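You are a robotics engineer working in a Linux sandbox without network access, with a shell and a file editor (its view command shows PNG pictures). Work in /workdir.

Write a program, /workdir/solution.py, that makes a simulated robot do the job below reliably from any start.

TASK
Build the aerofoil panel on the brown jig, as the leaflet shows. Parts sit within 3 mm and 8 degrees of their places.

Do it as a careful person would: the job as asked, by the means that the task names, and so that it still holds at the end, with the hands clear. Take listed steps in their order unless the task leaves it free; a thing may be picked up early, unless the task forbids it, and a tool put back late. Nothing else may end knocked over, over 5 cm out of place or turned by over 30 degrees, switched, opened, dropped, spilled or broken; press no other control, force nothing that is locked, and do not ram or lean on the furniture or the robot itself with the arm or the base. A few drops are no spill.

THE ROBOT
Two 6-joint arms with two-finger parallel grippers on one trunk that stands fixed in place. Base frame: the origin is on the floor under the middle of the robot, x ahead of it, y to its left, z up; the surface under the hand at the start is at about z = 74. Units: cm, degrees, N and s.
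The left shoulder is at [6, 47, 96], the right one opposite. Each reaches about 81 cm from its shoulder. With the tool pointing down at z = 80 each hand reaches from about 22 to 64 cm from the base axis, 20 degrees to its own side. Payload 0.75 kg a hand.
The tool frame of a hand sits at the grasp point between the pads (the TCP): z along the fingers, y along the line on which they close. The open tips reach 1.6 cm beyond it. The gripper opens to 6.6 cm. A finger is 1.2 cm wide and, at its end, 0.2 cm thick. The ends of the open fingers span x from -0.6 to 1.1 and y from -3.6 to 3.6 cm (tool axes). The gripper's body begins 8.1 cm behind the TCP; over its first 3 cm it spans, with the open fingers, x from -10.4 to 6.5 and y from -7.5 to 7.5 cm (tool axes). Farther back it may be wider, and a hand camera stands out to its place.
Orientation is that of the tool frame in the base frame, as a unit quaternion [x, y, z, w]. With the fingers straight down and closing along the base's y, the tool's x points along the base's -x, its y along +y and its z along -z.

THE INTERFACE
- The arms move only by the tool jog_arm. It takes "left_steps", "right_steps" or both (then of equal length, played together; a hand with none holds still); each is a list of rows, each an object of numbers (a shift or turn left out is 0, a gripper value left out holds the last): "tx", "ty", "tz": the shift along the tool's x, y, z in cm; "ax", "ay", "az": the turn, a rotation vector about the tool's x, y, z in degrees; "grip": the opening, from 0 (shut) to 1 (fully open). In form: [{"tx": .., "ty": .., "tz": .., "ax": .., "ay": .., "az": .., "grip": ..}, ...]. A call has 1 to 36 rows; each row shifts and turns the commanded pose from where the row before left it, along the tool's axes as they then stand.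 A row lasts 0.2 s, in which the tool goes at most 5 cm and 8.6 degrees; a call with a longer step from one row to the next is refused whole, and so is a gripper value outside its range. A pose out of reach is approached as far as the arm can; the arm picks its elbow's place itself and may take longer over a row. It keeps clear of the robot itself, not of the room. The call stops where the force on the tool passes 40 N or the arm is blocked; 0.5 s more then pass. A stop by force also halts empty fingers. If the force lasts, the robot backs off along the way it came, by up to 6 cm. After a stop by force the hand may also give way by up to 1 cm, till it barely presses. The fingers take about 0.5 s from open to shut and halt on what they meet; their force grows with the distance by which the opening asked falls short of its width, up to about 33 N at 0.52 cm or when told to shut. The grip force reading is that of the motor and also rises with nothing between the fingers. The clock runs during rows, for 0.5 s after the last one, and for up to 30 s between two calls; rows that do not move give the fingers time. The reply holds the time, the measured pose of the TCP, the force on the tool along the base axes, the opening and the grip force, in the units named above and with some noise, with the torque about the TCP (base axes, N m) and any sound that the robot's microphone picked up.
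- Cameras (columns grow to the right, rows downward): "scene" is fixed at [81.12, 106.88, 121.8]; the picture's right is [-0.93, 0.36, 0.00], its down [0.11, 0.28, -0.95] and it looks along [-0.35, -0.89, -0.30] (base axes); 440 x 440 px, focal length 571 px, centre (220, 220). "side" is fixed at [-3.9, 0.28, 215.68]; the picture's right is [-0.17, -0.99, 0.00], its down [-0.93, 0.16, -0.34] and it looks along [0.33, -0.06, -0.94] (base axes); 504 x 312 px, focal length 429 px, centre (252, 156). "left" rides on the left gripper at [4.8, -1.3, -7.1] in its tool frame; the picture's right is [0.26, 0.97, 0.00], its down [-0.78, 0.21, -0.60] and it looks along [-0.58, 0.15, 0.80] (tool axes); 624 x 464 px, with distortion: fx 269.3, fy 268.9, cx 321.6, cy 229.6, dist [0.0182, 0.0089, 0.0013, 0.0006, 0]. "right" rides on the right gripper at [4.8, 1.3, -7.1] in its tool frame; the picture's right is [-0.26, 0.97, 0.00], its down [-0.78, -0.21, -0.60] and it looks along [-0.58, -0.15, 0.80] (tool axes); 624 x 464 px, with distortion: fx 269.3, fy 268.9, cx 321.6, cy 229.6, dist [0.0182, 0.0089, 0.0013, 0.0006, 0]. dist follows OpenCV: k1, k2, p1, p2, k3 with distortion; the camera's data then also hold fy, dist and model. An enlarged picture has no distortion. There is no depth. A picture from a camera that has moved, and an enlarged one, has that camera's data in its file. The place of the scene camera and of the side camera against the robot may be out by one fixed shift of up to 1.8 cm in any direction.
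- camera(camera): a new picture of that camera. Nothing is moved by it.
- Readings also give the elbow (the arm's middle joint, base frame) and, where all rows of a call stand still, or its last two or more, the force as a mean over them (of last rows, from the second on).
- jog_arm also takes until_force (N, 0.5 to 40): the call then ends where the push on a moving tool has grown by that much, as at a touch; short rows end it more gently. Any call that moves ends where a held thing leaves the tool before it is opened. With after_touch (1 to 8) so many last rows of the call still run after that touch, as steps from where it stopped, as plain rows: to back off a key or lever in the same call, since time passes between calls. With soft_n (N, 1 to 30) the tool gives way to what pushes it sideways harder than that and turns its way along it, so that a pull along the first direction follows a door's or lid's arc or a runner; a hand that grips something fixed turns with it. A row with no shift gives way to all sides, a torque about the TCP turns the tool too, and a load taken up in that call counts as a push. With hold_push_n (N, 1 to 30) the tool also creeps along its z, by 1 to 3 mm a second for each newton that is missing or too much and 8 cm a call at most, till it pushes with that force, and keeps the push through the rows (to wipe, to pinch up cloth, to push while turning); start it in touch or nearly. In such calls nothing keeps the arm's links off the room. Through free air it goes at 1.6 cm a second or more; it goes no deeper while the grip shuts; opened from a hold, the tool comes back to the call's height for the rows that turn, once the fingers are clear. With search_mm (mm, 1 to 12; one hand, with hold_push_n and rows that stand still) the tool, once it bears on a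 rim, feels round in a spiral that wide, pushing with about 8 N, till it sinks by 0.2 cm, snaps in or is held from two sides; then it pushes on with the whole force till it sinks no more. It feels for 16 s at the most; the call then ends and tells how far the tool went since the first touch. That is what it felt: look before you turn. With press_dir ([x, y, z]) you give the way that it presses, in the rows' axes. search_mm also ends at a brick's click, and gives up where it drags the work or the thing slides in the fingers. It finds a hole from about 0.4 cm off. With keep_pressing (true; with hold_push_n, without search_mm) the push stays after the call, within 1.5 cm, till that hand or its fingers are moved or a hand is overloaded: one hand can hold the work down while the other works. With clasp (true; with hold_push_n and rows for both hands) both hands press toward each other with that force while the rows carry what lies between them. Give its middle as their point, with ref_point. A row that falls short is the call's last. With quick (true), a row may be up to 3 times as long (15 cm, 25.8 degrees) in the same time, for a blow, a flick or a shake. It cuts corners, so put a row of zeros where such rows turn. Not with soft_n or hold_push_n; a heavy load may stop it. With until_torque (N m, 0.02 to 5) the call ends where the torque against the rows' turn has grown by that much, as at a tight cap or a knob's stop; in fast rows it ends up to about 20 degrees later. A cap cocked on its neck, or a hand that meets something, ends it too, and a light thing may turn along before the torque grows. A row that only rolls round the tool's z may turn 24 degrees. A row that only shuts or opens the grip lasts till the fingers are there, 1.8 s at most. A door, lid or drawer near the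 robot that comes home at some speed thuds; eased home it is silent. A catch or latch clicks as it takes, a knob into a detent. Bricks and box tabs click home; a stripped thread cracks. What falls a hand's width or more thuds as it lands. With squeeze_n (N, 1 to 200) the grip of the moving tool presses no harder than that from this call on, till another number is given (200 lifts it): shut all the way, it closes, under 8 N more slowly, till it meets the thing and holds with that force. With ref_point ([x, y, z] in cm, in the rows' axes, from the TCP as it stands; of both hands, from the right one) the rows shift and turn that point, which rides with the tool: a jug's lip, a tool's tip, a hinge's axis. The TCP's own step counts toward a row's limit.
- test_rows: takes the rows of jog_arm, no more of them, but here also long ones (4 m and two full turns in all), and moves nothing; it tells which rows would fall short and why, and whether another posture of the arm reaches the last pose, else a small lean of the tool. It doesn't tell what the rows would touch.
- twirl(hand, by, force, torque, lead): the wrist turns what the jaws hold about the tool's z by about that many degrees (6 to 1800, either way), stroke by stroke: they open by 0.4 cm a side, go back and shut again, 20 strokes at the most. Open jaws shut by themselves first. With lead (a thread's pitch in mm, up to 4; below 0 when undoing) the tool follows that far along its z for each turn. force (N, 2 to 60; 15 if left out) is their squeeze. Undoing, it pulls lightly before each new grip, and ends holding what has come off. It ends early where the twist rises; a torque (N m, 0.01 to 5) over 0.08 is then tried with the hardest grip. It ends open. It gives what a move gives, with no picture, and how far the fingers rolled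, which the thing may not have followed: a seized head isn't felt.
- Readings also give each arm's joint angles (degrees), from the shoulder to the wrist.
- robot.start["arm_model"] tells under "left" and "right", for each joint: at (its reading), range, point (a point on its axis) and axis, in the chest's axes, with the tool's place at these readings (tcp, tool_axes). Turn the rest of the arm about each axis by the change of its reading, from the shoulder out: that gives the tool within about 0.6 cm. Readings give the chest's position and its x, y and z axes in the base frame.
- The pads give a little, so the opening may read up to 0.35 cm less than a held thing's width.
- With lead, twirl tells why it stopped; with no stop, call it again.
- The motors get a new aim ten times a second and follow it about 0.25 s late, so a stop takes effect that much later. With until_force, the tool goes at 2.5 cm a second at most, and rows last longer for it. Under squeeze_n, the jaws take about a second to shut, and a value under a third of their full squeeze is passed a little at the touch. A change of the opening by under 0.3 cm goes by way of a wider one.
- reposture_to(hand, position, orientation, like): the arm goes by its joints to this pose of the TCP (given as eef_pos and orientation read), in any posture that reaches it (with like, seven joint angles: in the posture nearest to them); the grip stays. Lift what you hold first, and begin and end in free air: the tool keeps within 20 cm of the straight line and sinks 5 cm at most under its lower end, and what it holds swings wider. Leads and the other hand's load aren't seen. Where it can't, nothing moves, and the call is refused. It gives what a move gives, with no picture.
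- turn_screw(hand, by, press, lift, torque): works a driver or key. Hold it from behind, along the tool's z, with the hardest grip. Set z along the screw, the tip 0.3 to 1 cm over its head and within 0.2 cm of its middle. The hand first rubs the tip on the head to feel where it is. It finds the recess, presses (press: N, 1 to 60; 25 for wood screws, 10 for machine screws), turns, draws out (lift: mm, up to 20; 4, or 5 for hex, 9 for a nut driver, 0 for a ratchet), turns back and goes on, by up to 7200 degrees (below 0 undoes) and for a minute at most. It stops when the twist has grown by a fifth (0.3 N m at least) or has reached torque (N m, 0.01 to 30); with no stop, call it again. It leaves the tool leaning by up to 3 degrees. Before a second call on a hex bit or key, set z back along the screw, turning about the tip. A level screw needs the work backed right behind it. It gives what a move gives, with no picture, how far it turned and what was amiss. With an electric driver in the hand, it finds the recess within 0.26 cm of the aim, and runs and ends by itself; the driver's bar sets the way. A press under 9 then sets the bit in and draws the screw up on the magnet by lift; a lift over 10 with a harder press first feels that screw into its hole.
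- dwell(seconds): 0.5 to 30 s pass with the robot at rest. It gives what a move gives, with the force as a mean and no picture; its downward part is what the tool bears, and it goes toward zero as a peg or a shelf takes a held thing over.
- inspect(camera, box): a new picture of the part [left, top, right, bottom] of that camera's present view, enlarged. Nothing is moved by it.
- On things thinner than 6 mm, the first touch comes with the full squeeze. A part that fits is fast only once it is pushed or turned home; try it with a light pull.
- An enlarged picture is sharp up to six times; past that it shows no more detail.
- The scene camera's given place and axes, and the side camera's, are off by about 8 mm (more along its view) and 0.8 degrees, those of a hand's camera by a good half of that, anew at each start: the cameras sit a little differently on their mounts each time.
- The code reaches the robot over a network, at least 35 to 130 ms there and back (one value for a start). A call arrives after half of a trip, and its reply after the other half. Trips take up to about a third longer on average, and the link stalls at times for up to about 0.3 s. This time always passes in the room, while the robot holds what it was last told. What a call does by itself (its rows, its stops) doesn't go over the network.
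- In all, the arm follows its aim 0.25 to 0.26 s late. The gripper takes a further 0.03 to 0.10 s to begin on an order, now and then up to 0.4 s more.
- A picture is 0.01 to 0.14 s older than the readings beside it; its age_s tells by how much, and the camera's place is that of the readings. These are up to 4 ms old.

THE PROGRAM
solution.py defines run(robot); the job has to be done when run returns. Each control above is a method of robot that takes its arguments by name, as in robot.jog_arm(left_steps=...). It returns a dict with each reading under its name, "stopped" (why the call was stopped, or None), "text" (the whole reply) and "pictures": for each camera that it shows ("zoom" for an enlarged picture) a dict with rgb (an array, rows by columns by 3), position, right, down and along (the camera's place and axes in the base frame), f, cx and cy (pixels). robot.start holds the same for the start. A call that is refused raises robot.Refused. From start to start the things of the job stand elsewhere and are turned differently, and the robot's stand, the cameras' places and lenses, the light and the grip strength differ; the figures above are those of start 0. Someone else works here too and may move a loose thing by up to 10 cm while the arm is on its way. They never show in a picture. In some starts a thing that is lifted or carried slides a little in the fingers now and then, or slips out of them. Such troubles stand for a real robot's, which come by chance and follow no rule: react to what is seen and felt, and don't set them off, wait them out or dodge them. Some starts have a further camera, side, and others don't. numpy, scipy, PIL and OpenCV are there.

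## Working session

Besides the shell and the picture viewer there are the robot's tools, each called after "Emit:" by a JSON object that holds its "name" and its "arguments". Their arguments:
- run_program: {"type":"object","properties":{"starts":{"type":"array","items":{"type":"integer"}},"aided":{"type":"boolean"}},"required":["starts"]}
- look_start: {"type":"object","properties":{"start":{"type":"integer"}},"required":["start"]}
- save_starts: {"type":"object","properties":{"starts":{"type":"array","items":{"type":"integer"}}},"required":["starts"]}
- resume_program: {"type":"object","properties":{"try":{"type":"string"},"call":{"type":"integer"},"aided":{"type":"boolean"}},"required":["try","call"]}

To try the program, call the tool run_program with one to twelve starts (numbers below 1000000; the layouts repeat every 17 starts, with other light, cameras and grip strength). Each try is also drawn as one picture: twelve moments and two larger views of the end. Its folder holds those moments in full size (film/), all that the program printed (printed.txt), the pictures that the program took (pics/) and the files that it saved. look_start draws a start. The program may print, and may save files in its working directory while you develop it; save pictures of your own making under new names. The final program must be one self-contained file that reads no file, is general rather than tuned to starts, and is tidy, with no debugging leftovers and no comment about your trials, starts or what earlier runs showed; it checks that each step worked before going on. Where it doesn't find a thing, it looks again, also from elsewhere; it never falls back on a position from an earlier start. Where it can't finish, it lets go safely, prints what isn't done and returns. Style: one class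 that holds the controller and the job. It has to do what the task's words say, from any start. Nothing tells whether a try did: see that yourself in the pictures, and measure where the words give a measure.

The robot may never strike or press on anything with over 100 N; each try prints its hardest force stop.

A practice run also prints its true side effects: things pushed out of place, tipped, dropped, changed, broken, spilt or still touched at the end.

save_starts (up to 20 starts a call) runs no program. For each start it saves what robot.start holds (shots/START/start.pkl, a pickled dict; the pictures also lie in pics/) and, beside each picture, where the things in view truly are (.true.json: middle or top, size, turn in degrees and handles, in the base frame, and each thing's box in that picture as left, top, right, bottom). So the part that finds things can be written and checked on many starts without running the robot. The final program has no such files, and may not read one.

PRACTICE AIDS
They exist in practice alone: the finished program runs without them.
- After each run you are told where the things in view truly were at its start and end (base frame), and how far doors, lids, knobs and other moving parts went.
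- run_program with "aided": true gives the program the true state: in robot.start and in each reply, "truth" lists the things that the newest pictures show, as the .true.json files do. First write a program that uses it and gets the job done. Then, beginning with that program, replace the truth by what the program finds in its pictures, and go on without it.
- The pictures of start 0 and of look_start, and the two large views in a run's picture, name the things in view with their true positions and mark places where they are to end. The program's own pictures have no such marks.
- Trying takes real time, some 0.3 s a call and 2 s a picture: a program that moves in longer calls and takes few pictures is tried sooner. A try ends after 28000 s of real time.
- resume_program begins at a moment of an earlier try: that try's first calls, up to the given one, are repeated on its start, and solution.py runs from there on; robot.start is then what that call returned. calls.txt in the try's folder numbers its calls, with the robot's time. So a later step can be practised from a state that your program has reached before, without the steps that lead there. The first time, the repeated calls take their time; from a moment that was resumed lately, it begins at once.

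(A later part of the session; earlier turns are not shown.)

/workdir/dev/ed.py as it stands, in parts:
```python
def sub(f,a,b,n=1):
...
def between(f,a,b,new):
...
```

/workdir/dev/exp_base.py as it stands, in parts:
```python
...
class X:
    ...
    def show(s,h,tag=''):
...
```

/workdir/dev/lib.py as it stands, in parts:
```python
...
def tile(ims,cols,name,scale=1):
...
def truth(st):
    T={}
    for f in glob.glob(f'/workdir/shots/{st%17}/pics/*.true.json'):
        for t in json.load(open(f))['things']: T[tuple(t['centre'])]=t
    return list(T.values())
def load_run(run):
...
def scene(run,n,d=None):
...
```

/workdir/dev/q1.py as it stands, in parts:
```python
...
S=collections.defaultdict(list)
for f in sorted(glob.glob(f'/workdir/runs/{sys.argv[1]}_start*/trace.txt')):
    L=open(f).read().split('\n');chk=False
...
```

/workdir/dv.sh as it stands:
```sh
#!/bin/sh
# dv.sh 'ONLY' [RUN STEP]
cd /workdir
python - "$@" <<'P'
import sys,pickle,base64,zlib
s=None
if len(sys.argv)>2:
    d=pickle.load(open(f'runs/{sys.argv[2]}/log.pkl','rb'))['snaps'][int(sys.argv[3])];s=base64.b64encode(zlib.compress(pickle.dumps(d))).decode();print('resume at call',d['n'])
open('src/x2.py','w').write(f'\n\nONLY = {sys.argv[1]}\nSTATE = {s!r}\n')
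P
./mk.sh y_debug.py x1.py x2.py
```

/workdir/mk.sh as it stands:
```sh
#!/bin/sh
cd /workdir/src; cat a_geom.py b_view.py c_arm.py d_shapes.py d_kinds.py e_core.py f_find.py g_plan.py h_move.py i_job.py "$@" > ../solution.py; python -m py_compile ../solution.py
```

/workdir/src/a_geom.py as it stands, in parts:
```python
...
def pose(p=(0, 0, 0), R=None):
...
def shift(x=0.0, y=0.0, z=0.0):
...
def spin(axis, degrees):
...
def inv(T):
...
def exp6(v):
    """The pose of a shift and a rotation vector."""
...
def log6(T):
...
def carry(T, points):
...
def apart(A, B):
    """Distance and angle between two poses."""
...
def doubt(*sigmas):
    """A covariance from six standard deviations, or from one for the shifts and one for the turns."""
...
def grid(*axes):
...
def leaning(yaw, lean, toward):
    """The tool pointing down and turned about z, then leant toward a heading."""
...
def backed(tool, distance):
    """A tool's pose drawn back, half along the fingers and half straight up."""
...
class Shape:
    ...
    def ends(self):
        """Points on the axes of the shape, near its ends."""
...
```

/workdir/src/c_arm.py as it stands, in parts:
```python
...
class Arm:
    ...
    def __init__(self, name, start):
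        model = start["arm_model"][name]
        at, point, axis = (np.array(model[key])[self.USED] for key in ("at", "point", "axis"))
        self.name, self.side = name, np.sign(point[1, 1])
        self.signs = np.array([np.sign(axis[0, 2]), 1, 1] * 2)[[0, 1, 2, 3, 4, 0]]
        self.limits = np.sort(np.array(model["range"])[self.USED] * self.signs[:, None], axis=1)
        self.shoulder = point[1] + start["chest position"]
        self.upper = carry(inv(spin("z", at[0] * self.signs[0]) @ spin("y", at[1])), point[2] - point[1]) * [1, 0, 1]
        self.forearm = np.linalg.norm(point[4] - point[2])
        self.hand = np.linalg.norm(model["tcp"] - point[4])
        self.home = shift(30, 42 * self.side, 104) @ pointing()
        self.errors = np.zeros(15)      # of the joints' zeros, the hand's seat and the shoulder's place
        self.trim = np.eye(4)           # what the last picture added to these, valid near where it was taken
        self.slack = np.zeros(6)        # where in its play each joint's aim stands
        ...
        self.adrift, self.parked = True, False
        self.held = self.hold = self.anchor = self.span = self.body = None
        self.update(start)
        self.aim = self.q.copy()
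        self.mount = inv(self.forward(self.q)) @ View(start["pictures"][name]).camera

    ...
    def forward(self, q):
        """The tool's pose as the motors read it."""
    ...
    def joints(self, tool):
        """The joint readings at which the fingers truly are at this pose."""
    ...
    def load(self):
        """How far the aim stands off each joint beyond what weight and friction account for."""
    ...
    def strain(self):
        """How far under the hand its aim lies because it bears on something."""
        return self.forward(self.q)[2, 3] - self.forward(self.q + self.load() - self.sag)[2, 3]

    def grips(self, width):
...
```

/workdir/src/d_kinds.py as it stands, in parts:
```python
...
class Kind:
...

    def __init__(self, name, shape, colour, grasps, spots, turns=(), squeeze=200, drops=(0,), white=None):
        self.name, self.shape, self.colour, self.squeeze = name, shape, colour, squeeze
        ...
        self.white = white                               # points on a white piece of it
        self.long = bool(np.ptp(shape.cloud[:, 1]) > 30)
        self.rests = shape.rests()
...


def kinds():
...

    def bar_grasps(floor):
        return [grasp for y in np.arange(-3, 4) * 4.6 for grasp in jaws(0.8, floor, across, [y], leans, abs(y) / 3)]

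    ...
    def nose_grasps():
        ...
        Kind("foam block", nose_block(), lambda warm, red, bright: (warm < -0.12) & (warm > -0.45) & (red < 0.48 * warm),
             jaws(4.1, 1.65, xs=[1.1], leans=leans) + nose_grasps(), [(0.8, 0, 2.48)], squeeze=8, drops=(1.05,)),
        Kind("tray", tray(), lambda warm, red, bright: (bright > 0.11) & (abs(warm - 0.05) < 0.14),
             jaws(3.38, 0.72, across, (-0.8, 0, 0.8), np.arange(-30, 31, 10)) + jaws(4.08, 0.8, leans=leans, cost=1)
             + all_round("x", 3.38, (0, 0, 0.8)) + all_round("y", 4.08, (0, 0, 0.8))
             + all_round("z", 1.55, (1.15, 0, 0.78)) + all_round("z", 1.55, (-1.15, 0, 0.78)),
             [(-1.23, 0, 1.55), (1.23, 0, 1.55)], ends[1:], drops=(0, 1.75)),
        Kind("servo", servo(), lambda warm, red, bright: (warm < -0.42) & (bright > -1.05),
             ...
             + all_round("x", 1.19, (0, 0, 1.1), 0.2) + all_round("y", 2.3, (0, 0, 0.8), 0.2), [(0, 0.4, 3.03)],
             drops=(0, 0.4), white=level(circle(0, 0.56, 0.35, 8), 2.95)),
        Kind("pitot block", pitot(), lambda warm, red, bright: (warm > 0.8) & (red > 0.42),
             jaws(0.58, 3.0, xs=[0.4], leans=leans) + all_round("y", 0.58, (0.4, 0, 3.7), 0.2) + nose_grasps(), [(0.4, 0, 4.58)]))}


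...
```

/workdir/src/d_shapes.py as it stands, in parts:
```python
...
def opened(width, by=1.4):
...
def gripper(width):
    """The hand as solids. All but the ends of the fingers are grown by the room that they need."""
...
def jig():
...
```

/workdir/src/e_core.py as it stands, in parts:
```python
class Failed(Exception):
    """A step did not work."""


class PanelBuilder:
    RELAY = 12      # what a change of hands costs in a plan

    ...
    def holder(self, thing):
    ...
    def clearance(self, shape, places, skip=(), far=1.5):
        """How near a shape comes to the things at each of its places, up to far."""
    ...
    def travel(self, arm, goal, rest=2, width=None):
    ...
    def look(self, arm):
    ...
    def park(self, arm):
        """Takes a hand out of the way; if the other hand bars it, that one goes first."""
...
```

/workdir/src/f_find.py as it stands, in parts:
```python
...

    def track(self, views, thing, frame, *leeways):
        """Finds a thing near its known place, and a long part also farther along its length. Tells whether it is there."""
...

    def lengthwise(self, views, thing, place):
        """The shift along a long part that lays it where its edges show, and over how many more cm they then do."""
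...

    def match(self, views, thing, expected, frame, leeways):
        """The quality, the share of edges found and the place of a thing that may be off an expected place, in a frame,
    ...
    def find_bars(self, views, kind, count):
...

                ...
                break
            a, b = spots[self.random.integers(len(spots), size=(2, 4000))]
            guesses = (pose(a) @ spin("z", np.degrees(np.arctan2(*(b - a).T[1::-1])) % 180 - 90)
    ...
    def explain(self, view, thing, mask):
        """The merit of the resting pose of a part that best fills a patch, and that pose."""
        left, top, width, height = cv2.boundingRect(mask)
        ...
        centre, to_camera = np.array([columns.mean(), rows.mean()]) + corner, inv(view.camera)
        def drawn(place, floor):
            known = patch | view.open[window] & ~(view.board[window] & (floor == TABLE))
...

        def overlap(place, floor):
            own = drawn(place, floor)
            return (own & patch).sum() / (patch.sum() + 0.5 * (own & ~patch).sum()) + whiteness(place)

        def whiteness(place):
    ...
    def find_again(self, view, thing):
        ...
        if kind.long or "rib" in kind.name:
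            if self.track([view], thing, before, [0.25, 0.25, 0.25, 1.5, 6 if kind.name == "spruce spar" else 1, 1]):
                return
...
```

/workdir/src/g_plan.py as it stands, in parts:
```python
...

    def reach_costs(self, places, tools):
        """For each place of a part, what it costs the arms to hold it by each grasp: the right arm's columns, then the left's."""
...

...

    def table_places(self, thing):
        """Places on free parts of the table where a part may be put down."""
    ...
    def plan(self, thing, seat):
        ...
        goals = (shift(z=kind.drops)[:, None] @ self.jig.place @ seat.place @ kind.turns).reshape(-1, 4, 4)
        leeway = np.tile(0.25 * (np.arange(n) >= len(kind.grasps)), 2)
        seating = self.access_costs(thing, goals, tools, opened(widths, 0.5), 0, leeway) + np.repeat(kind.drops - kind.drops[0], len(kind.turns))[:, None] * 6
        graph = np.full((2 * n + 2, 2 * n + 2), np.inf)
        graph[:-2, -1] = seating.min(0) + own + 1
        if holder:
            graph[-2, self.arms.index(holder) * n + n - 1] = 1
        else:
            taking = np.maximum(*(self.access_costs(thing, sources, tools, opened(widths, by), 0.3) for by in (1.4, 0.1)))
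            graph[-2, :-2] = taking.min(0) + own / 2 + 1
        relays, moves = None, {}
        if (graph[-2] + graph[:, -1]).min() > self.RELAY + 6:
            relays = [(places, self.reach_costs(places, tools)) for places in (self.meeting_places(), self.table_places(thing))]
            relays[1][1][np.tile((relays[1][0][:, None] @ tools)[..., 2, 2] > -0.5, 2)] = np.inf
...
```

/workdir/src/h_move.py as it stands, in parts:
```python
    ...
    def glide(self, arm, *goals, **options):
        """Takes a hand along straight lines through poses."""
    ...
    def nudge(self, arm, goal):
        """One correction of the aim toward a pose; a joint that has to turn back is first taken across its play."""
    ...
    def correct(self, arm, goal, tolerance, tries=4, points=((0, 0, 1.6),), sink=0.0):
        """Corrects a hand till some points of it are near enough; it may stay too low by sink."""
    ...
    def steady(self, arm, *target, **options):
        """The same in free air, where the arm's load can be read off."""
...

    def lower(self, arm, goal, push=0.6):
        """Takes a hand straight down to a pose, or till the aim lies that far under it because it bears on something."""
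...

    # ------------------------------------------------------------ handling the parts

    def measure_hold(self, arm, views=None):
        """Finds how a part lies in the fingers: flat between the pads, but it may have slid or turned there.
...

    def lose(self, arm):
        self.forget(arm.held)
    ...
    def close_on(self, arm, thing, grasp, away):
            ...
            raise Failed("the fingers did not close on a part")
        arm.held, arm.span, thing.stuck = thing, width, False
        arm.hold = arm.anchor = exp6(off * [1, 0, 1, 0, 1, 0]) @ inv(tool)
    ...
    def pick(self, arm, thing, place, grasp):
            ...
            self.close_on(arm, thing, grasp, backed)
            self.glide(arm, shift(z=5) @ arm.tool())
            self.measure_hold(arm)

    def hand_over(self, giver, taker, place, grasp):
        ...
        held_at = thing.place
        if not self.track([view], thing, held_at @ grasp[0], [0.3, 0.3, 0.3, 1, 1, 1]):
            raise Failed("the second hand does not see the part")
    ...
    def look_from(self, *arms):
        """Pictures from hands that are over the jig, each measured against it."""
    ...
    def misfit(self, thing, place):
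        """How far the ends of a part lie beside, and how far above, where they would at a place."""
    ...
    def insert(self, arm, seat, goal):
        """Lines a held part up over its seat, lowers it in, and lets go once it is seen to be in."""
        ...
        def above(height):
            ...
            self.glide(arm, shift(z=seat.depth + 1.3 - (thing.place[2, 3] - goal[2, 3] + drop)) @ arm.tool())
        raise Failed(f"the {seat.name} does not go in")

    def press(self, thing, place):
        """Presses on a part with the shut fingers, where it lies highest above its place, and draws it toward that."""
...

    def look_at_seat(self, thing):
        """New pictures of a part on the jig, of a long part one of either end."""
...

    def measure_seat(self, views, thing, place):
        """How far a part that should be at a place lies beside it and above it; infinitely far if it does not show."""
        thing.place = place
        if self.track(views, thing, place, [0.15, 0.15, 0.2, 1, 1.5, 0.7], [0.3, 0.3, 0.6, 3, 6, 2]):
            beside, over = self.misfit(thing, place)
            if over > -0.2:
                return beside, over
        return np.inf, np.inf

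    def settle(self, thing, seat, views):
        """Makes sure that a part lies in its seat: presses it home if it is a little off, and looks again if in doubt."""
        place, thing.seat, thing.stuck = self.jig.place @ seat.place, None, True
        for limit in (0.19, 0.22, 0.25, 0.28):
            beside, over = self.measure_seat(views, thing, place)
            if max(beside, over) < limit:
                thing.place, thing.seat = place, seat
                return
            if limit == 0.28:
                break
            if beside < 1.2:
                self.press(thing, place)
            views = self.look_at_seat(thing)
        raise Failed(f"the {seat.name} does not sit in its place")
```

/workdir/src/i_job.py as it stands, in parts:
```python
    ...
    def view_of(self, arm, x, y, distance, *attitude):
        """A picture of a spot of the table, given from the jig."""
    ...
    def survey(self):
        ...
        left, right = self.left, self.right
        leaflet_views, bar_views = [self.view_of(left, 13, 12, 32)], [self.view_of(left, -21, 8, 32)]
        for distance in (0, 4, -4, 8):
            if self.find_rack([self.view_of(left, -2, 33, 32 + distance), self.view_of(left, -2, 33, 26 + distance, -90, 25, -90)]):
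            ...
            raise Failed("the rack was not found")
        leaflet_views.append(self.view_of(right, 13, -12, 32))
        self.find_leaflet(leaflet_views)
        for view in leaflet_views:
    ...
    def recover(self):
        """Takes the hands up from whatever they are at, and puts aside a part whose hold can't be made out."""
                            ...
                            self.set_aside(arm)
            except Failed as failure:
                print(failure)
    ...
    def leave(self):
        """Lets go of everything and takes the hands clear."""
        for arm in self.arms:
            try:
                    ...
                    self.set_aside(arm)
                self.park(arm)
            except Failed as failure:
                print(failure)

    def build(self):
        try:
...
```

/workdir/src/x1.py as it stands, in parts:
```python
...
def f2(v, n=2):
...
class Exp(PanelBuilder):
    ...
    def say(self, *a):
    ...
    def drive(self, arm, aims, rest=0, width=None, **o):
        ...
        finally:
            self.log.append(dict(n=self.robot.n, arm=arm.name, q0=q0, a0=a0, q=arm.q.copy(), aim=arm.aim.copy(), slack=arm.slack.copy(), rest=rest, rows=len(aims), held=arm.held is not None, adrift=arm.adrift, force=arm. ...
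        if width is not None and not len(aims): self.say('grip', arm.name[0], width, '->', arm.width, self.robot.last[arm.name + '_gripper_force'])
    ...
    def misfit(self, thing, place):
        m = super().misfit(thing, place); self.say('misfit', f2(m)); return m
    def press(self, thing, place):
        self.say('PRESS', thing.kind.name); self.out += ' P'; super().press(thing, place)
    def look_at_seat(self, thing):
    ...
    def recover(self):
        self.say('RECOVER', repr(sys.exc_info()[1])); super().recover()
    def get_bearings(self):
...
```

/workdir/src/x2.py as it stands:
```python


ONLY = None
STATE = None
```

View /workdir/tmp/m.png

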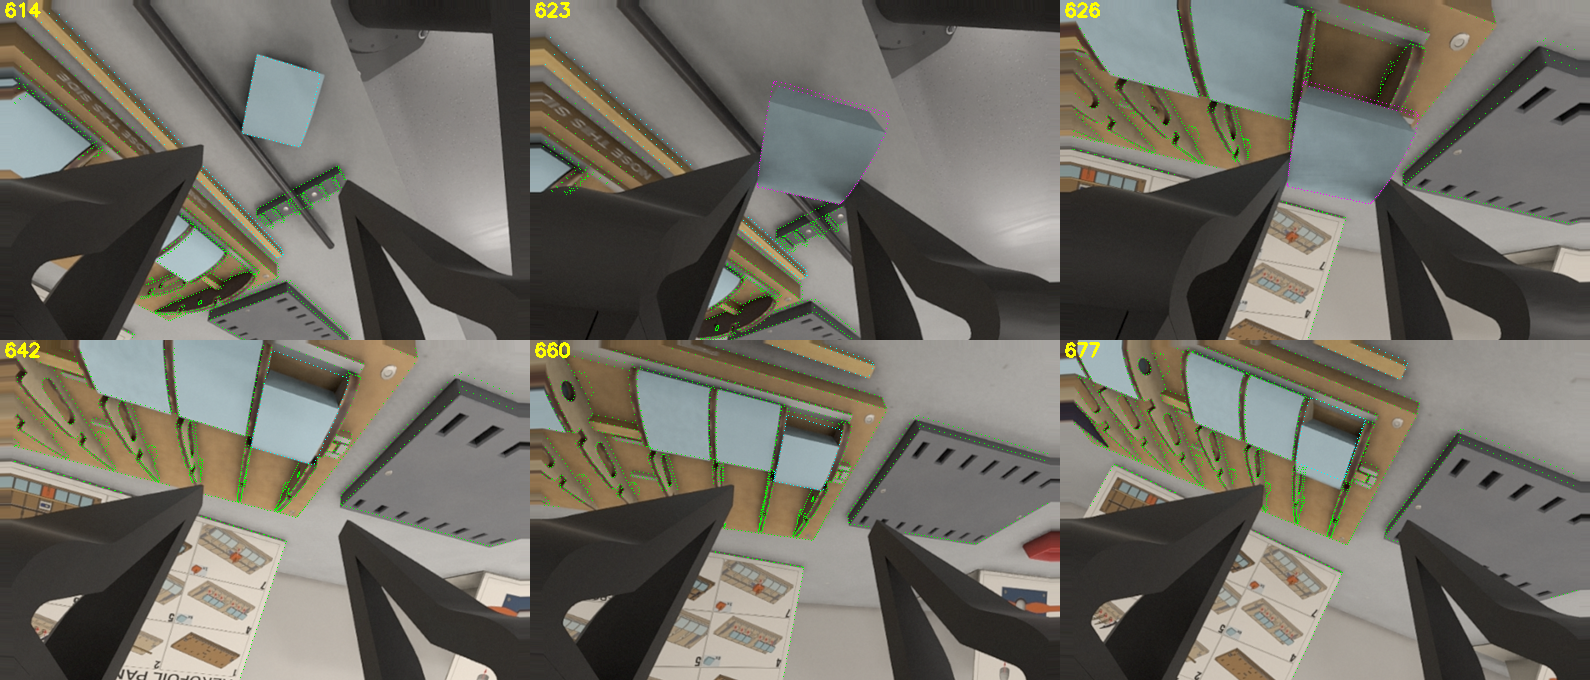

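```bash
cd /workdir/dev; cat > w1.py <<'E'
from lib import *
import collections
def about(z,axis,x=0): return shift(x,0,z)@spin(axis,180)@shift(-x,0,-z)
TW={'foam block':[about(0,'z'),about(1.3,'x'),about(1.3,'y')],'pitot block':[about(0,'z')],'servo':[about(0,'z')],'tray':[about(.775,'x')]}
for run in sys.argv[1:]:
    d=load_run(run);ns=sorted(d['scenes']);out=collections.defaultdict(list);seen=set()
    for n in ns:
        s=d['scenes'][n];held=[t for t in s['things'] if t[3] and t[0] in TW]
        if n>1000: break
        if held and s['hold'] is not None:
            B,v=scene(run,n,d);t=v.arm.held;frame=v.arm.body.place@shift(.24,0,1.2);lee=[[0.25,0.04,0.25,0.7,4,0.7]];tag='h';last=t.kind.name,t.place
        elif 'last' in dir() and last and not held:
            B,v=scene(run,n,d);c=[t for t in B.things if t.kind and t.kind.name==last[0] and np.linalg.norm(t.place[:3,3]-last[1][:3,3])<2.5];last=None
            if not c: continue
            t=c[0];frame=t.place;lee=[[0.15,0.15,0.2,1,1.5,0.7]];tag='S'
        else: continue
        q=B.match([v],t,t.place,frame,lee)[0]
        if q>.85: continue
        r=max(B.match([v],t,t.place@w,frame,lee)[0] for w in TW[t.kind.name])
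        out[t.kind.name].append(f'{tag}{q*100:.0f}{(r-q)*100:+.0f}'+(f'@{n}' if r>q-.02 else ''))
    print(run,' | '.join(k[:3]+' '+' '.join(v) for k,v in out.items()),flush=True)
E
python w1.py 028_start{6,1,3,7,8} > ../tmp/o1 & python w1.py 028_start{9,12,13,14,16} > ../tmp/o2; wait; cat ../tmp/o1 ../tmp/o2
```

```text
028_start6 foa h81-27 h82-28 h84-31 h83-27 h83-12 h78-33 h80-25 h55-1@623 h56-8 h55-1@629 h62-6 S78-12 | tra h57-25 h69-20 h70-17 h73-12 S69-14 | ser h69-25 h65-16 h63-17 h71-27 | pit h75-29 h78-29 h73-22 S81-23
028_start1 foa h69-25 h79-25 h77-23 h76-13 h69-26 S84-15 h80-26 S85-21 | tra h61-22 h71-26 h69-25 h59-3 S50-7 | ser h75-34 h73-29 h76-32 h72-32 S75-33 | pit h78-32 h72-27 h69-24 h70-38 S79-27
028_start3 foa h83-28 h81-31 h84-24 h83-21 h81-21 h82-19 | tra h53-23 h67-13 h66-20 h77-18 S76-30 | ser h72-26 h72-23 h72-27 h74-29 S80-32 | pit h78-28 h82-30 h82-28 h80-39 S81-28
028_start7 foa h84-13 h81-26 h85-16 S69-1@519 h77-24 h83-29 | tra h63-25 h79-19 h78-18 h75-33 S73-22 | ser h69-22 h66-15 h67-18 h69-18 S71-10 | pit h80-38 h76-30 h61-10 h76-19
028_start8 foa h82-29 h74-26 h76-21 h78-20 h75-34 h78-21 h80-26 S84-10 | tra h63-22 h58-12 h57+1@681 h58-10 S63-12 | ser h66-29 h63-26 h66-26 h70-31 S80-33 | pit h80-37 h75-24 h76-27 h84-49 S78-27
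028_start9 foa h77-26 h79-19 h71-32 h83-23 h81-20 S68+2@576 h75-26 h83-23 h81-23 h76-27 S81-13 h79-20 | tra h53-20 h68-24 h69-19 h63-8 S58-2 | ser h60-16 h56-8 h55-7 h55-11 h56-9 h57-13 S66-17 | pit h77-26 h76-22 h77-24 h85-44 S71-20
028_start12 foa h75-24 h79-24 h80-32 h82-23 h82-22 h80-32 S79-1@525 h72-32 h75-22 h57-17 h57+1@557 S84-20 | tra h57-13 h60-15 h63-16 h56-0@671 S48-9 | ser h67-25 h65-24 h71-32 h73-30 S76-21 | pit h84-33 h73-22 h78-26 h82-43 S73-22
028_start13 foa h78-23 h82-29 h80-20 h82-19 h82-36 h82-25 h76-14 h77-16 | tra h69-31 h70-11 h69-20 h69-9 S69-13 | ser h83-40 h83-35 h83-35 h81-36 S79-22 | pit h82-42 h79-35 h78-40 h80-39 S81-45
028_start14 foa S85-15 h84-28 h83-27 | tra h48-19 h69-25 h68-14 h72-14 S66-15 | ser h80-34 h80-37 h79-35 h78-34 S80-31 | pit h84-37 h81-31 h82-28 S84-27
028_start16 foa h77-13 h81-9 | tra h76-28 h80-24 h80-25 h73-9 S74-9 | ser h71-26 h68-23 h67-20 h73-24 S74-20 | pit h80-31 h79-25 h77-26 h80-44
```

```bash
cd /workdir/dev; cat > w2.py <<'E'
from lib import *
def about(z,axis,x=0): return shift(x,0,z)@spin(axis,180)@shift(-x,0,-z)
TW=[np.eye(4),about(0,'z'),about(1.3,'x'),about(1.3,'y')]
run='028_start6';d=load_run(run)
B,v=scene(run,623,d);t=v.arm.held;frame=v.arm.body.place@shift(.24,0,1.2)
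p=frame@spin('y',-29.9)@inv(frame)@t.place
for lee in ([[0.25,0.04,0.25,0.7,4,0.7]],[[0.25,0.04,0.25,0.7,4,0.7],[0.7,0.04,0.7,0.7,13,0.7]]):
    print([np.round(B.match([v],t,p@w,frame,lee)[:2],2) for w in TW])
for n in (642,660,677):
  B,v=scene(run,n,d);t=[t for t in B.things if t.kind and t.kind.name=='foam block' and np.linalg.norm(t.place[:3,3]-carry(B.jig.place,(-6,13.8,0)))<1.5][0];p=B.jig.place@shift(-6,13.8)
  for lee in ([[0.15,0.15,0.2,1,1.5,0.7],[0.8,0.1,0.5,1,9,1]],):
    print([np.round(B.match([v],t,p@w,p,lee)[:2],2) for w in TW])
run='028_start16';d=load_run(run)
for n in (818,821,829,831,847):
  n=min(d['scenes'],key=lambda k:abs(k-n))
  B,v=scene(run,n,d);t=[t for t in B.things if t.kind and t.kind.name=='foam block' and np.linalg.norm(t.place[:3,3]-carry(B.jig.place,(-6,-13.8,0)))<2][0];p=B.jig.place@shift(-6,-13.8)
  r=[B.match([v],t,p,p,[[0.15,0.15,0.2,1,1.5,0.7],[0.8,0.1,0.5,1,9,1]]) for _ in range(4)]
  print(n,[(round(a,2),round(b,2),round(log6(inv(p)@c)[0],2)) for a,b,c in r])
E
python w2.py 2>&1 | sed 's/np.float64//g; s/array//g'
```

```text
[([0.35, 0.44]), ([0.82, 0.94]), ([0.56, 0.63]), ([0.6 , 0.69])]
[([0.47, 0.66]), ([0.82, 0.94]), ([0.56, 0.63]), ([0.6 , 0.69])]
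[([0.71, 0.84]), ([0.76, 0.98]), ([0.58, 0.68]), ([0.6 , 0.79])]
[([0.67, 0.75]), ([0.72, 0.95]), ([0.6 , 0.74]), ([0.58, 0.82])]
[([0.7 , 0.76]), ([0.77, 0.96]), ([0.6 , 0.78]), ([0.61, 0.84])]
817 [((0.75), (0.89), (-0.68)), ((0.76), (0.89), (-0.68)), ((0.75), (0.89), (-0.68)), ((0.75), (0.89), (-0.68))]
822 [(0.0, 0.0, (0.0)), (0.0, 0.0, (0.0)), (0.0, 0.0, (0.0)), (0.0, 0.0, (0.0))]
829 [((0.66), (0.78), (-1.54)), ((0.67), (0.79), (-1.55)), ((0.66), (0.79), (-1.54)), ((0.66), (0.78), (-1.55))]
831 [((0.83), (0.95), (-1.56)), ((0.83), (0.95), (-1.56)), ((0.83), (0.95), (-1.56)), ((0.83), (0.95), (-1.56))]
847 [((0.91), (1.0), (-1.45)), ((0.91), (1.0), (-1.45)), ((0.91), (1.0), (-1.47)), ((0.91), (1.0), (-1.45))]
```

```bash
cd /workdir/dev; cat ed.py; cat > e30.py <<'E'
from ed import *
# ---- arm
sub('c_arm','''        """How far under the hand its aim lies because it bears on something."""
        return self.forward(self.q)[2, 3] - self.forward(self.q + self.load() - self.sag)[2, 3]''','''        """How far beyond the hand its aim lies because it bears on something."""
        return self.forward(self.q + self.load() - self.sag)[:3, 3] - self.forward(self.q)[:3, 3]''')
sub('c_arm','''        self.held = self.hold = self.anchor = self.span = self.body = None
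''','''        self.held = self.hold = self.anchor = self.span = self.body = None
        self.misses = 0                 # how often the held part did not go in by this grasp
''')
# ---- kinds
between('d_kinds','    def __init__(self, name, shape, colour, grasps','        self.long = ','''    def __init__(self, name, shape, colour, grasps, spots, turns=(), twins=(), squeeze=200, drops=(0,), white=None,
                 shoves=(), play=(0.3, 0.3, 0.6, 3, 6, 2), clarity=0.1):
        self.name, self.shape, self.colour, self.squeeze = name, shape, colour, squeeze
        self.turns = np.array([np.eye(4), *turns])       # those that leave it looking the same
        self.twins = np.reshape(twins, (-1, 4, 4))       # those that could be mistaken for it
        self.drops = np.array(drops)                     # the heights from which it slides home by itself
        self.spots = np.array(spots)                     # where it may be pressed on
        self.shoves = shoves                             # where, and which way, it may be pushed from the side
        self.white = white                               # points on a white piece of it
        self.play = play                                 # how far it may lie off its seat
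        self.clarity = clarity                           # how well it has to show there
''')
sub('d_kinds','''    def bar_grasps(floor):''','''    def upset(axis, height):
        return shift(z=height) @ spin(axis, 180)

    def bar_grasps(floor):''')
sub('d_kinds','''[(0.8, 0, 2.48)], squeeze=8, drops=(1.05,)),''','''[(0.8, 0, 2.48)],
             twins=[ends[1], upset("x", 2.6), upset("y", 2.6)], squeeze=8, drops=(1.05,), play=(0.8, 0.1, 0.5, 1, 9, 1), clarity=1.55,
             shoves=[((-2.27, 0, 0.87), (1, 0, 0)), ((2.23, 0, 0.5), (-1, 0, 0))]),''')
sub('d_kinds','''ends[1:], drops=(0, 1.75)),''','''ends[1:], [upset("x", 1.55)], drops=(0, 1.75)),''')
sub('d_kinds','''             drops=(0, 0.4), white=''','''             twins=ends[1:], drops=(0, 0.4), white=''')
sub('d_kinds','''+ nose_grasps(), [(0.4, 0, 4.58)]))}''','''+ nose_grasps(), [(0.4, 0, 4.58)],
             twins=ends[1:]))}''')
# ---- core
sub('e_core','''    """A step did not work."""
''','''    """A step did not work."""


TROUBLE = Failed, ArithmeticError, IndexError, ValueError, cv2.error      # the others come of pictures that make no sense
''')
# ---- find
between('f_find','    def track(self','    def lengthwise','''    def track(self, views, thing, frame, leeways, guesses=()):
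        """Finds a thing near its known place or, if that fits poorly, near other guesses; a long part also along its length.

        Tells how clearly it shows, from 0 if not at all up to 2."""
        quality, share, place = self.match(views, thing, thing.place, frame, leeways)
        for guess in guesses if quality < 0.8 else ():
            other = self.match(views, thing, guess, frame, leeways)
            if other[0] + other[1] > quality + share + 0.1:
                quality, share, place = other
        if thing.kind.long and share > 0.3:
            by, gain = self.lengthwise(views, thing, place)
            if gain > 0.8:
                other = self.match(views, thing, place @ shift(y=by), frame, leeways[:1])
                if other[0] + 0.1 * (gain - 1) > quality:
                    quality, share, place = other
        views[0].share = share, quality, log6(inv(frame) @ place @ inv(thing.place) @ frame)
        if share < 0.5:
            return 0.0
        thing.place = place
        return quality + share

''')
sub('f_find','size=(2, 4000))]','size=(2, 10000))]')
sub('f_find','''        """The merit of the resting pose of a part that best fills a patch, and that pose."""''','''        """The merit of the resting pose of a part that best fills a patch, and that pose. One like its last has a head start."""''')
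sub('f_find','''        def drawn(place, floor):''','''
        def familiar(place):
            return 0 if thing.place is None else 0.1 * (apart(place, thing.place @ thing.kind.turns)[1].min() < 25)

        def drawn(place, floor):''')
sub('f_find','(own & ~patch).sum()) + whiteness(place)','(own & ~patch).sum()) + whiteness(place) + familiar(place)')
sub('f_find','''before, [0.25, 0.25, 0.25, 1.5, 6 if kind.name == "spruce spar" else 1, 1]):''','''before, [[0.25, 0.25, 0.25, 1.5, 6 if kind.name == "spruce spar" else 1, 1]]):''')
# ---- plan
between('g_plan','    def reach_costs','    def table_places','''    def reach_costs(self, poses):
        """For rows of a hand's poses, what it costs the arms to get there: the right arm's columns, then the left's."""
        room = np.concatenate([arm.room(arm.joints(poses)) for arm in self.arms], 1)
        return np.where(room > 3, np.maximum(14 - room, 0) / 5, np.inf)

    def access_costs(self, thing, places, tools, openings, lift):
        """The same for each place of a part among other things and each grasp, where the open hand has to come and go from above."""
        poses = places[:, None] @ tools
        costs = np.max([self.reach_costs(way) for way in (poses, shift(z=4) @ poses, backed(poses, 3.5))], 0)
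        poses = np.tile(poses, (1, 2, 1, 1))
        costs[poses[..., 2, 2] > -0.5] = np.inf
        costs += np.maximum((poses @ self.right.mount)[..., 2, 2] + 0.75, 0) * 5
        skip = [thing] + [arm.body for arm in self.arms]
        for opening in np.unique(openings):
            chosen = np.isfinite(costs) & (np.r_[openings, openings] == opening)
            if chosen.any():
                room = np.minimum(*(self.clearance(gripper(opening), way, skip, 0.7)
                                    for way in (shift(z=lift) @ poses[chosen], backed(poses[chosen], 2.5))))
                costs[chosen] += np.where(room > 0.03, 5 * np.maximum(0.7 - room, 0), np.inf)
        return costs

''')
between('g_plan','        leeway = np.tile','            taking = ','''        seating = self.access_costs(thing, goals, tools, opened(widths, 0.5), 0) + 6 * np.repeat(kind.drops - kind.drops[0], len(kind.turns))[:, None]
        graph = np.full((2 * n + 2, 2 * n + 2), np.inf)
        if holder:
            now = self.arms.index(holder) * n + n - 1
            distance, angle = apart(tools[-1], tools)
            alike = now - n + 1 + np.nonzero((distance < 0.5) & (angle < 8))[0]
            seating[:, now] = seating[:, alike].min(1) + 15 * holder.misses
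            graph[-2, now] = 1
        else:
''')
sub('g_plan','''        relays, moves = None, {}
''','''        graph[:-2, -1] = seating.min(0) + own + 1
        relays, moves = None, {}
''')
sub('g_plan','self.reach_costs(places, tools)) for places','self.reach_costs(places[:, None] @ tools)) for places')
# ---- move
between('h_move','    def lower(self','    # ------------------------------------------------------------ handling','''    def lower(self, arm, goal, push=0.6, way=np.array([0, 0, -1.0])):
        """Takes a hand down, or another way, to a pose, or till the aim lies that far ahead because it bears on something."""
        for _ in range(18):
            rest = (goal - arm.tool())[:3, 3] @ way
            if rest < 0.05 or arm.strain() @ way > push:
                break
            self.nudge(arm, pose(-way * max(rest - 0.45, -0.1)) @ goal)

''')
between('h_move','    def measure_hold','    def lose','''    def measure_hold(self, arm, views=None, fresh=False):
        """Finds how a part lies in the fingers: flat between the pads, but it may have slid or turned there, and one
        that was just picked up may be the other way round. Tells whether it lies much as before, so that the plan still holds."""
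        if not arm.grips(arm.span):
            self.lose(arm)
            raise Failed("a part is no longer in the fingers")
        thing, views, pads = arm.held, views or [self.look(arm)], shift(0.24, 0, 1.2)
        thing.place = arm.tool() @ arm.anchor
        leeways = [0.25, 0.04, 0.25, 0.7, 4, 0.7], [0.7, 0.04, 0.7, 0.7, 13, 0.7]
        if not self.track(views, thing, arm.tool() @ pads, leeways, thing.place @ thing.kind.twins if fresh else ()):
            raise Failed("a held part does not show")
        arm.hold = inv(arm.tool()) @ thing.place
        if apart(arm.hold, arm.anchor)[1] > 90:
            arm.anchor = arm.hold
            return False
        slide = log6(inv(pads) @ arm.hold @ inv(arm.anchor) @ pads) * [1, 0, 1, 0, 1, 0]
        if np.linalg.norm(slide[:3]) < 0.45 and abs(slide[4]) < 7:
            return True
        arm.anchor = pads @ exp6(slide) @ inv(pads) @ arm.anchor
        return False

''')
sub('h_move','arm.held, arm.span, thing.stuck = thing, width, False','arm.held, arm.span, arm.misses, thing.stuck = thing, width, 0, False')
sub('h_move','''            self.glide(arm, shift(z=5) @ arm.tool())
            self.measure_hold(arm)
''','''            self.glide(arm, shift(z=5) @ arm.tool())
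            self.measure_hold(arm, fresh=True)
''')
sub('h_move','held_at @ grasp[0], [0.3, 0.3, 0.3, 1, 1, 1])','held_at @ grasp[0], [[0.3, 0.3, 0.3, 1, 1, 1]])')
sub('h_move','''        raise Failed(f"the {seat.name} does not go in")''','''        arm.misses += 1
        raise Failed(f"the {seat.name} does not go in")''')
between('h_move','    def press(self','    def look_at_seat','''    def point_at(self, spot, but=None):
        """Brings the shut fingers of a hand to just above a spot on the jig. Gives the arm and its pose at the spot."""
        yaw, lean, toward = grid(np.arange(-180, 180, 30), np.arange(0, 41, 10), (-45, 0, 45))
        tools = pose(spot) @ leaning(yaw, lean, toward) @ shift(-0.24, 0, -1.62)
        costs = self.access_costs(but, np.eye(4)[None], tools, np.zeros(len(tools)), 0)[0] + np.tile(lean / 10, 2)
        if not np.isfinite(costs.min()):
            raise Failed("no hand can get at a part to press on it")
        arm, tool = self.arms[costs.argmin() // len(tools)], tools[costs.argmin() % len(tools)]
        self.park(self.other(arm))
        self.travel(arm, shift(z=3.5) @ tool, width=0)
        self.look_from(arm)
        self.glide(arm, shift(z=0.9) @ tool)
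        self.steady(arm, shift(z=0.7) @ tool, 0.12, sink=0.3)
        return arm, tool

    def shove(self, spot, way, distance):
        """Pushes a spot of a part sideways."""
        arm, tool = self.point_at(spot - 1.2 * way)
        self.steady(arm, tool, 0.12)
        self.lower(arm, pose((distance + 1) * way) @ tool, 0.7, way)
        clear = pose(-0.8 * way) @ arm.tool()
        self.glide(arm, clear, shift(z=5) @ clear)

    def press(self, thing, place):
        """Shoves a part toward its place if it can be; else presses on it where it lies highest, and draws it that way."""
        there = min(thing.place @ thing.kind.turns, key=lambda each: apart(each, place)[1])
        for spot, way in thing.kind.shoves:
            way = place[:3, :3] @ way
            distance = (carry(place, spot) - carry(there, spot)) @ way
            if distance > 0.16:
                return self.shove(carry(there, spot), way, distance)
        depths = (carry(there, thing.kind.spots) - carry(place, thing.kind.spots))[:, 2]
        spot = thing.kind.spots[depths.argmax()]
        arm, tool = self.point_at(carry(there, spot), thing)
        self.lower(arm, shift(z=-max(depths.max(), 0) - 0.4) @ tool, 0.7)
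        way = (carry(place, spot * [1, 1, 0]) - carry(there, spot * [1, 1, 0]))[:2]
        if np.linalg.norm(way) > 0.15:
            self.correct(arm, shift(*np.clip(way, -0.5, 0.5)) @ arm.tool(), 0.07, 5)
        self.glide(arm, shift(z=5) @ arm.tool())

''')
s=open('/workdir/src/h_move.py').read();s=s[:s.index('    def measure_seat')]+'''    def measure_seat(self, views, thing, place):
        """How far a part that should be at a place lies beside it and above it; infinitely far if it does not show."""
        guesses = [*place @ thing.kind.twins] + [thing.place] * (max(self.misfit(thing, place)) > 0.5)
        thing.place = place
        if self.track(views, thing, place, [[0.15, 0.15, 0.2, 1, 1.5, 0.7], thing.kind.play], guesses) > thing.kind.clarity:
            beside, over = self.misfit(thing, place)
            if over > -0.2:
                return beside, over
        return np.inf, np.inf

    def settle(self, thing, seat, views):
        """Makes sure that a part lies in its seat: presses it home if it is a little off, and looks again if in doubt."""
        place, thing.seat, thing.stuck = self.jig.place @ seat.place, None, True
        beside, over = self.measure_seat(views, thing, place)
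        for attempt in range(5):
            if attempt:
                if beside < 2:
                    self.press(thing, place)
                beside, over = self.measure_seat(self.look_at_seat(thing), thing, place)
            if max(beside, over) < 0.19 + 0.02 * attempt:
                thing.place, thing.seat = place, seat
                return
        raise Failed(f"the {seat.name} does not sit in its place")
''';open('/workdir/src/h_move.py','w').write(s)
# ---- job
sub('i_job','''        leaflet_views, bar_views = [self.view_of(left, 13, 12, 32)], [self.view_of(left, -21, 8, 32)]
''','''        leaflet_views = [self.view_of(left, 13, 12, 32)]
''')
sub('i_job','''        leaflet_views.append(self.view_of(right, 13, -12, 32))
''','''        bar_views = [self.view_of(left, -21, 8, 32)]
        leaflet_views.append(self.view_of(right, 13, -12, 32))
''')
s=open('/workdir/src/i_job.py').read().replace('except Failed as failure','except TROUBLE as failure');open('/workdir/src/i_job.py','w').write(s)
sub('i_job','''        """Lets go of everything and takes the hands clear."""
        for arm in self.arms:''','''        """Lets go of everything and takes the hands clear, with three tries for each."""
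        for arm in self.arms * 3:''')
sub('i_job','''                self.park(arm)
            except TROUBLE as failure:
                print(failure)
''','''                self.park(arm)
            except TROUBLE as failure:
                print(failure)
                self.recover()
''')
# ---- harness
sub('x1',"strain=arm.strain(),","strain=-arm.strain()[2],")
sub('x1',"m = super().misfit(thing, place); self.say('misfit', f2(m)); return m","m = super().misfit(thing, place)\n        if 0 < m[0] < 9: self.say('misfit', f2(m))\n        return m")
sub('x1',"    def look_at_seat(self, thing):","    def shove(self, spot, way, d):\n        self.say('SHOVE', f2(way), f2(d)); self.out += 'S'; super().shove(spot, way, d)\n    def look_at_seat(self, thing):")
sub('x1',"self.say('RECOVER', repr(sys.exc_info()[1])); super().recover()","e = sys.exc_info()[1]; self.say('RECOVER', repr(e))\n        if not isinstance(e, Failed): self.out += ' EXC'; self.say(traceback.format_exc())\n        super().recover()")
E
python e30.py && cd .. && ./dv.sh None && grep -n "reach_costs\|strain()" src/*.py
```

```text
def sub(f,a,b,n=1):
    s=open(f'/workdir/src/{f}.py').read();assert s.count(a)>=1,(f,a);assert n==0 or s.count(a)==1,('many',f,a);open(f'/workdir/src/{f}.py','w').write(s.replace(a,b))
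def between(f,a,b,new):
    "replace from a up to (not including) b"
    s=open(f'/workdir/src/{f}.py').read();assert s.count(a)==1,(f,a,s.count(a));i=s.index(a);j=len(s) if b is None else s.index(b,i+1);open(f'/workdir/src/{f}.py','w').write(s[:i]+new+s[j:])
src/g_plan.py:4:    def reach_costs(self, poses):
src/g_plan.py:12:        costs = np.max([self.reach_costs(way) for way in (poses, shift(z=4) @ poses, backed(poses, 3.5))], 0)
src/g_plan.py:72:            relays = [(places, self.reach_costs(places[:, None] @ tools)) for places in (self.meeting_places(), self.table_places(thing))]
src/h_move.py:41:            if rest < 0.05 or arm.strain() @ way > push:
src/x1.py:30:            self.log.append(dict(n=self.robot.n, arm=arm.name, q0=q0, a0=a0, q=arm.q.copy(), aim=arm.aim.copy(), slack=arm.slack.copy(), rest=rest, rows=len(aims), held=arm.held is not None, adrift=arm.adrift, force=arm.force, width=arm.width, tool=arm.tool(), strain=-arm.strain()[2], text=self.robot.last['text']))
```

```bash
cd /workdir; sed -i 's/+ 15 \* holder.misses/+ 8 * holder.misses/' src/g_plan.py; ./dv.sh None; cat > dev/fin.py <<'E'
"fin.py RUN : montage of the last pictures that show the whole panel (right hand, check view)"
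import glob,json,sys,os,numpy as np,cv2
from PIL import Image
ims=[]
for d in sorted(glob.glob(f'/workdir/runs/{sys.argv[1]}_start*'),key=lambda d:int(d.split('start')[1])):
    st=int(d.split('start')[1]);T=[]
    for f in glob.glob(f'/workdir/shots/{st%17}/pics/*.true.json'): T+=[t for t in json.load(open(f))['things'] if 'rib' in t['name']]
    xj=T[0]['centre'][0]+1.5;yj=max(t['centre'][1] for t in T)-42.1
    fs=sorted(glob.glob(d+'/pics/*_right.png')+glob.glob(d+'/pics/*_left.png'),key=lambda f:int(os.path.basename(f).split('_')[0]))
    row=[]
    for side,yy in (('right',-8),('left',8)):
        for f in fs[::-1]:
            if side not in f: continue
            c=json.load(open(f[:-3]+'json'));p=np.array(c['position'])
            if p[2]<92: continue
            X,Y=np.meshgrid(np.arange(5,-10.5,-1/22),np.arange(19,-3.5,-1/22) if yy>0 else np.arange(3.5,-19,-1/22),indexing='ij')
            P=np.stack([X+xj,Y+yj,0*X+77.8],-1)-p;z=P@c['along'];u=c['f']*(P@c['right'])/z+c['cx'];v=c['f']*(P@c['down'])/z+c['cy']
            if ((u>0)&(u<624)&(v>0)&(v<464)).mean()<.8: continue
            im=cv2.remap(np.array(Image.open(f).convert('RGB')),u.astype('f'),v.astype('f'),cv2.INTER_CUBIC)
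            im=(255*(im/255)**.75).astype(np.uint8);cv2.putText(im,f'{st} {os.path.basename(f)[:-4]}',(4,16),0,.55,(255,255,0),2);row.insert(0,im);break
    ims.append(np.hstack(row+[np.zeros_like(row[0])]*(2-len(row))))
while len(ims)%2: ims.append(0*ims[0])
M=np.vstack([np.hstack(ims[k:k+2]) for k in range(0,len(ims),2)]);Image.fromarray(cv2.resize(M,None,fx=.8,fy=.8,interpolation=cv2.INTER_AREA)).save('/workdir/tmp/m.png')
E
python dev/fin.py 028
```

```text
(no output)
```

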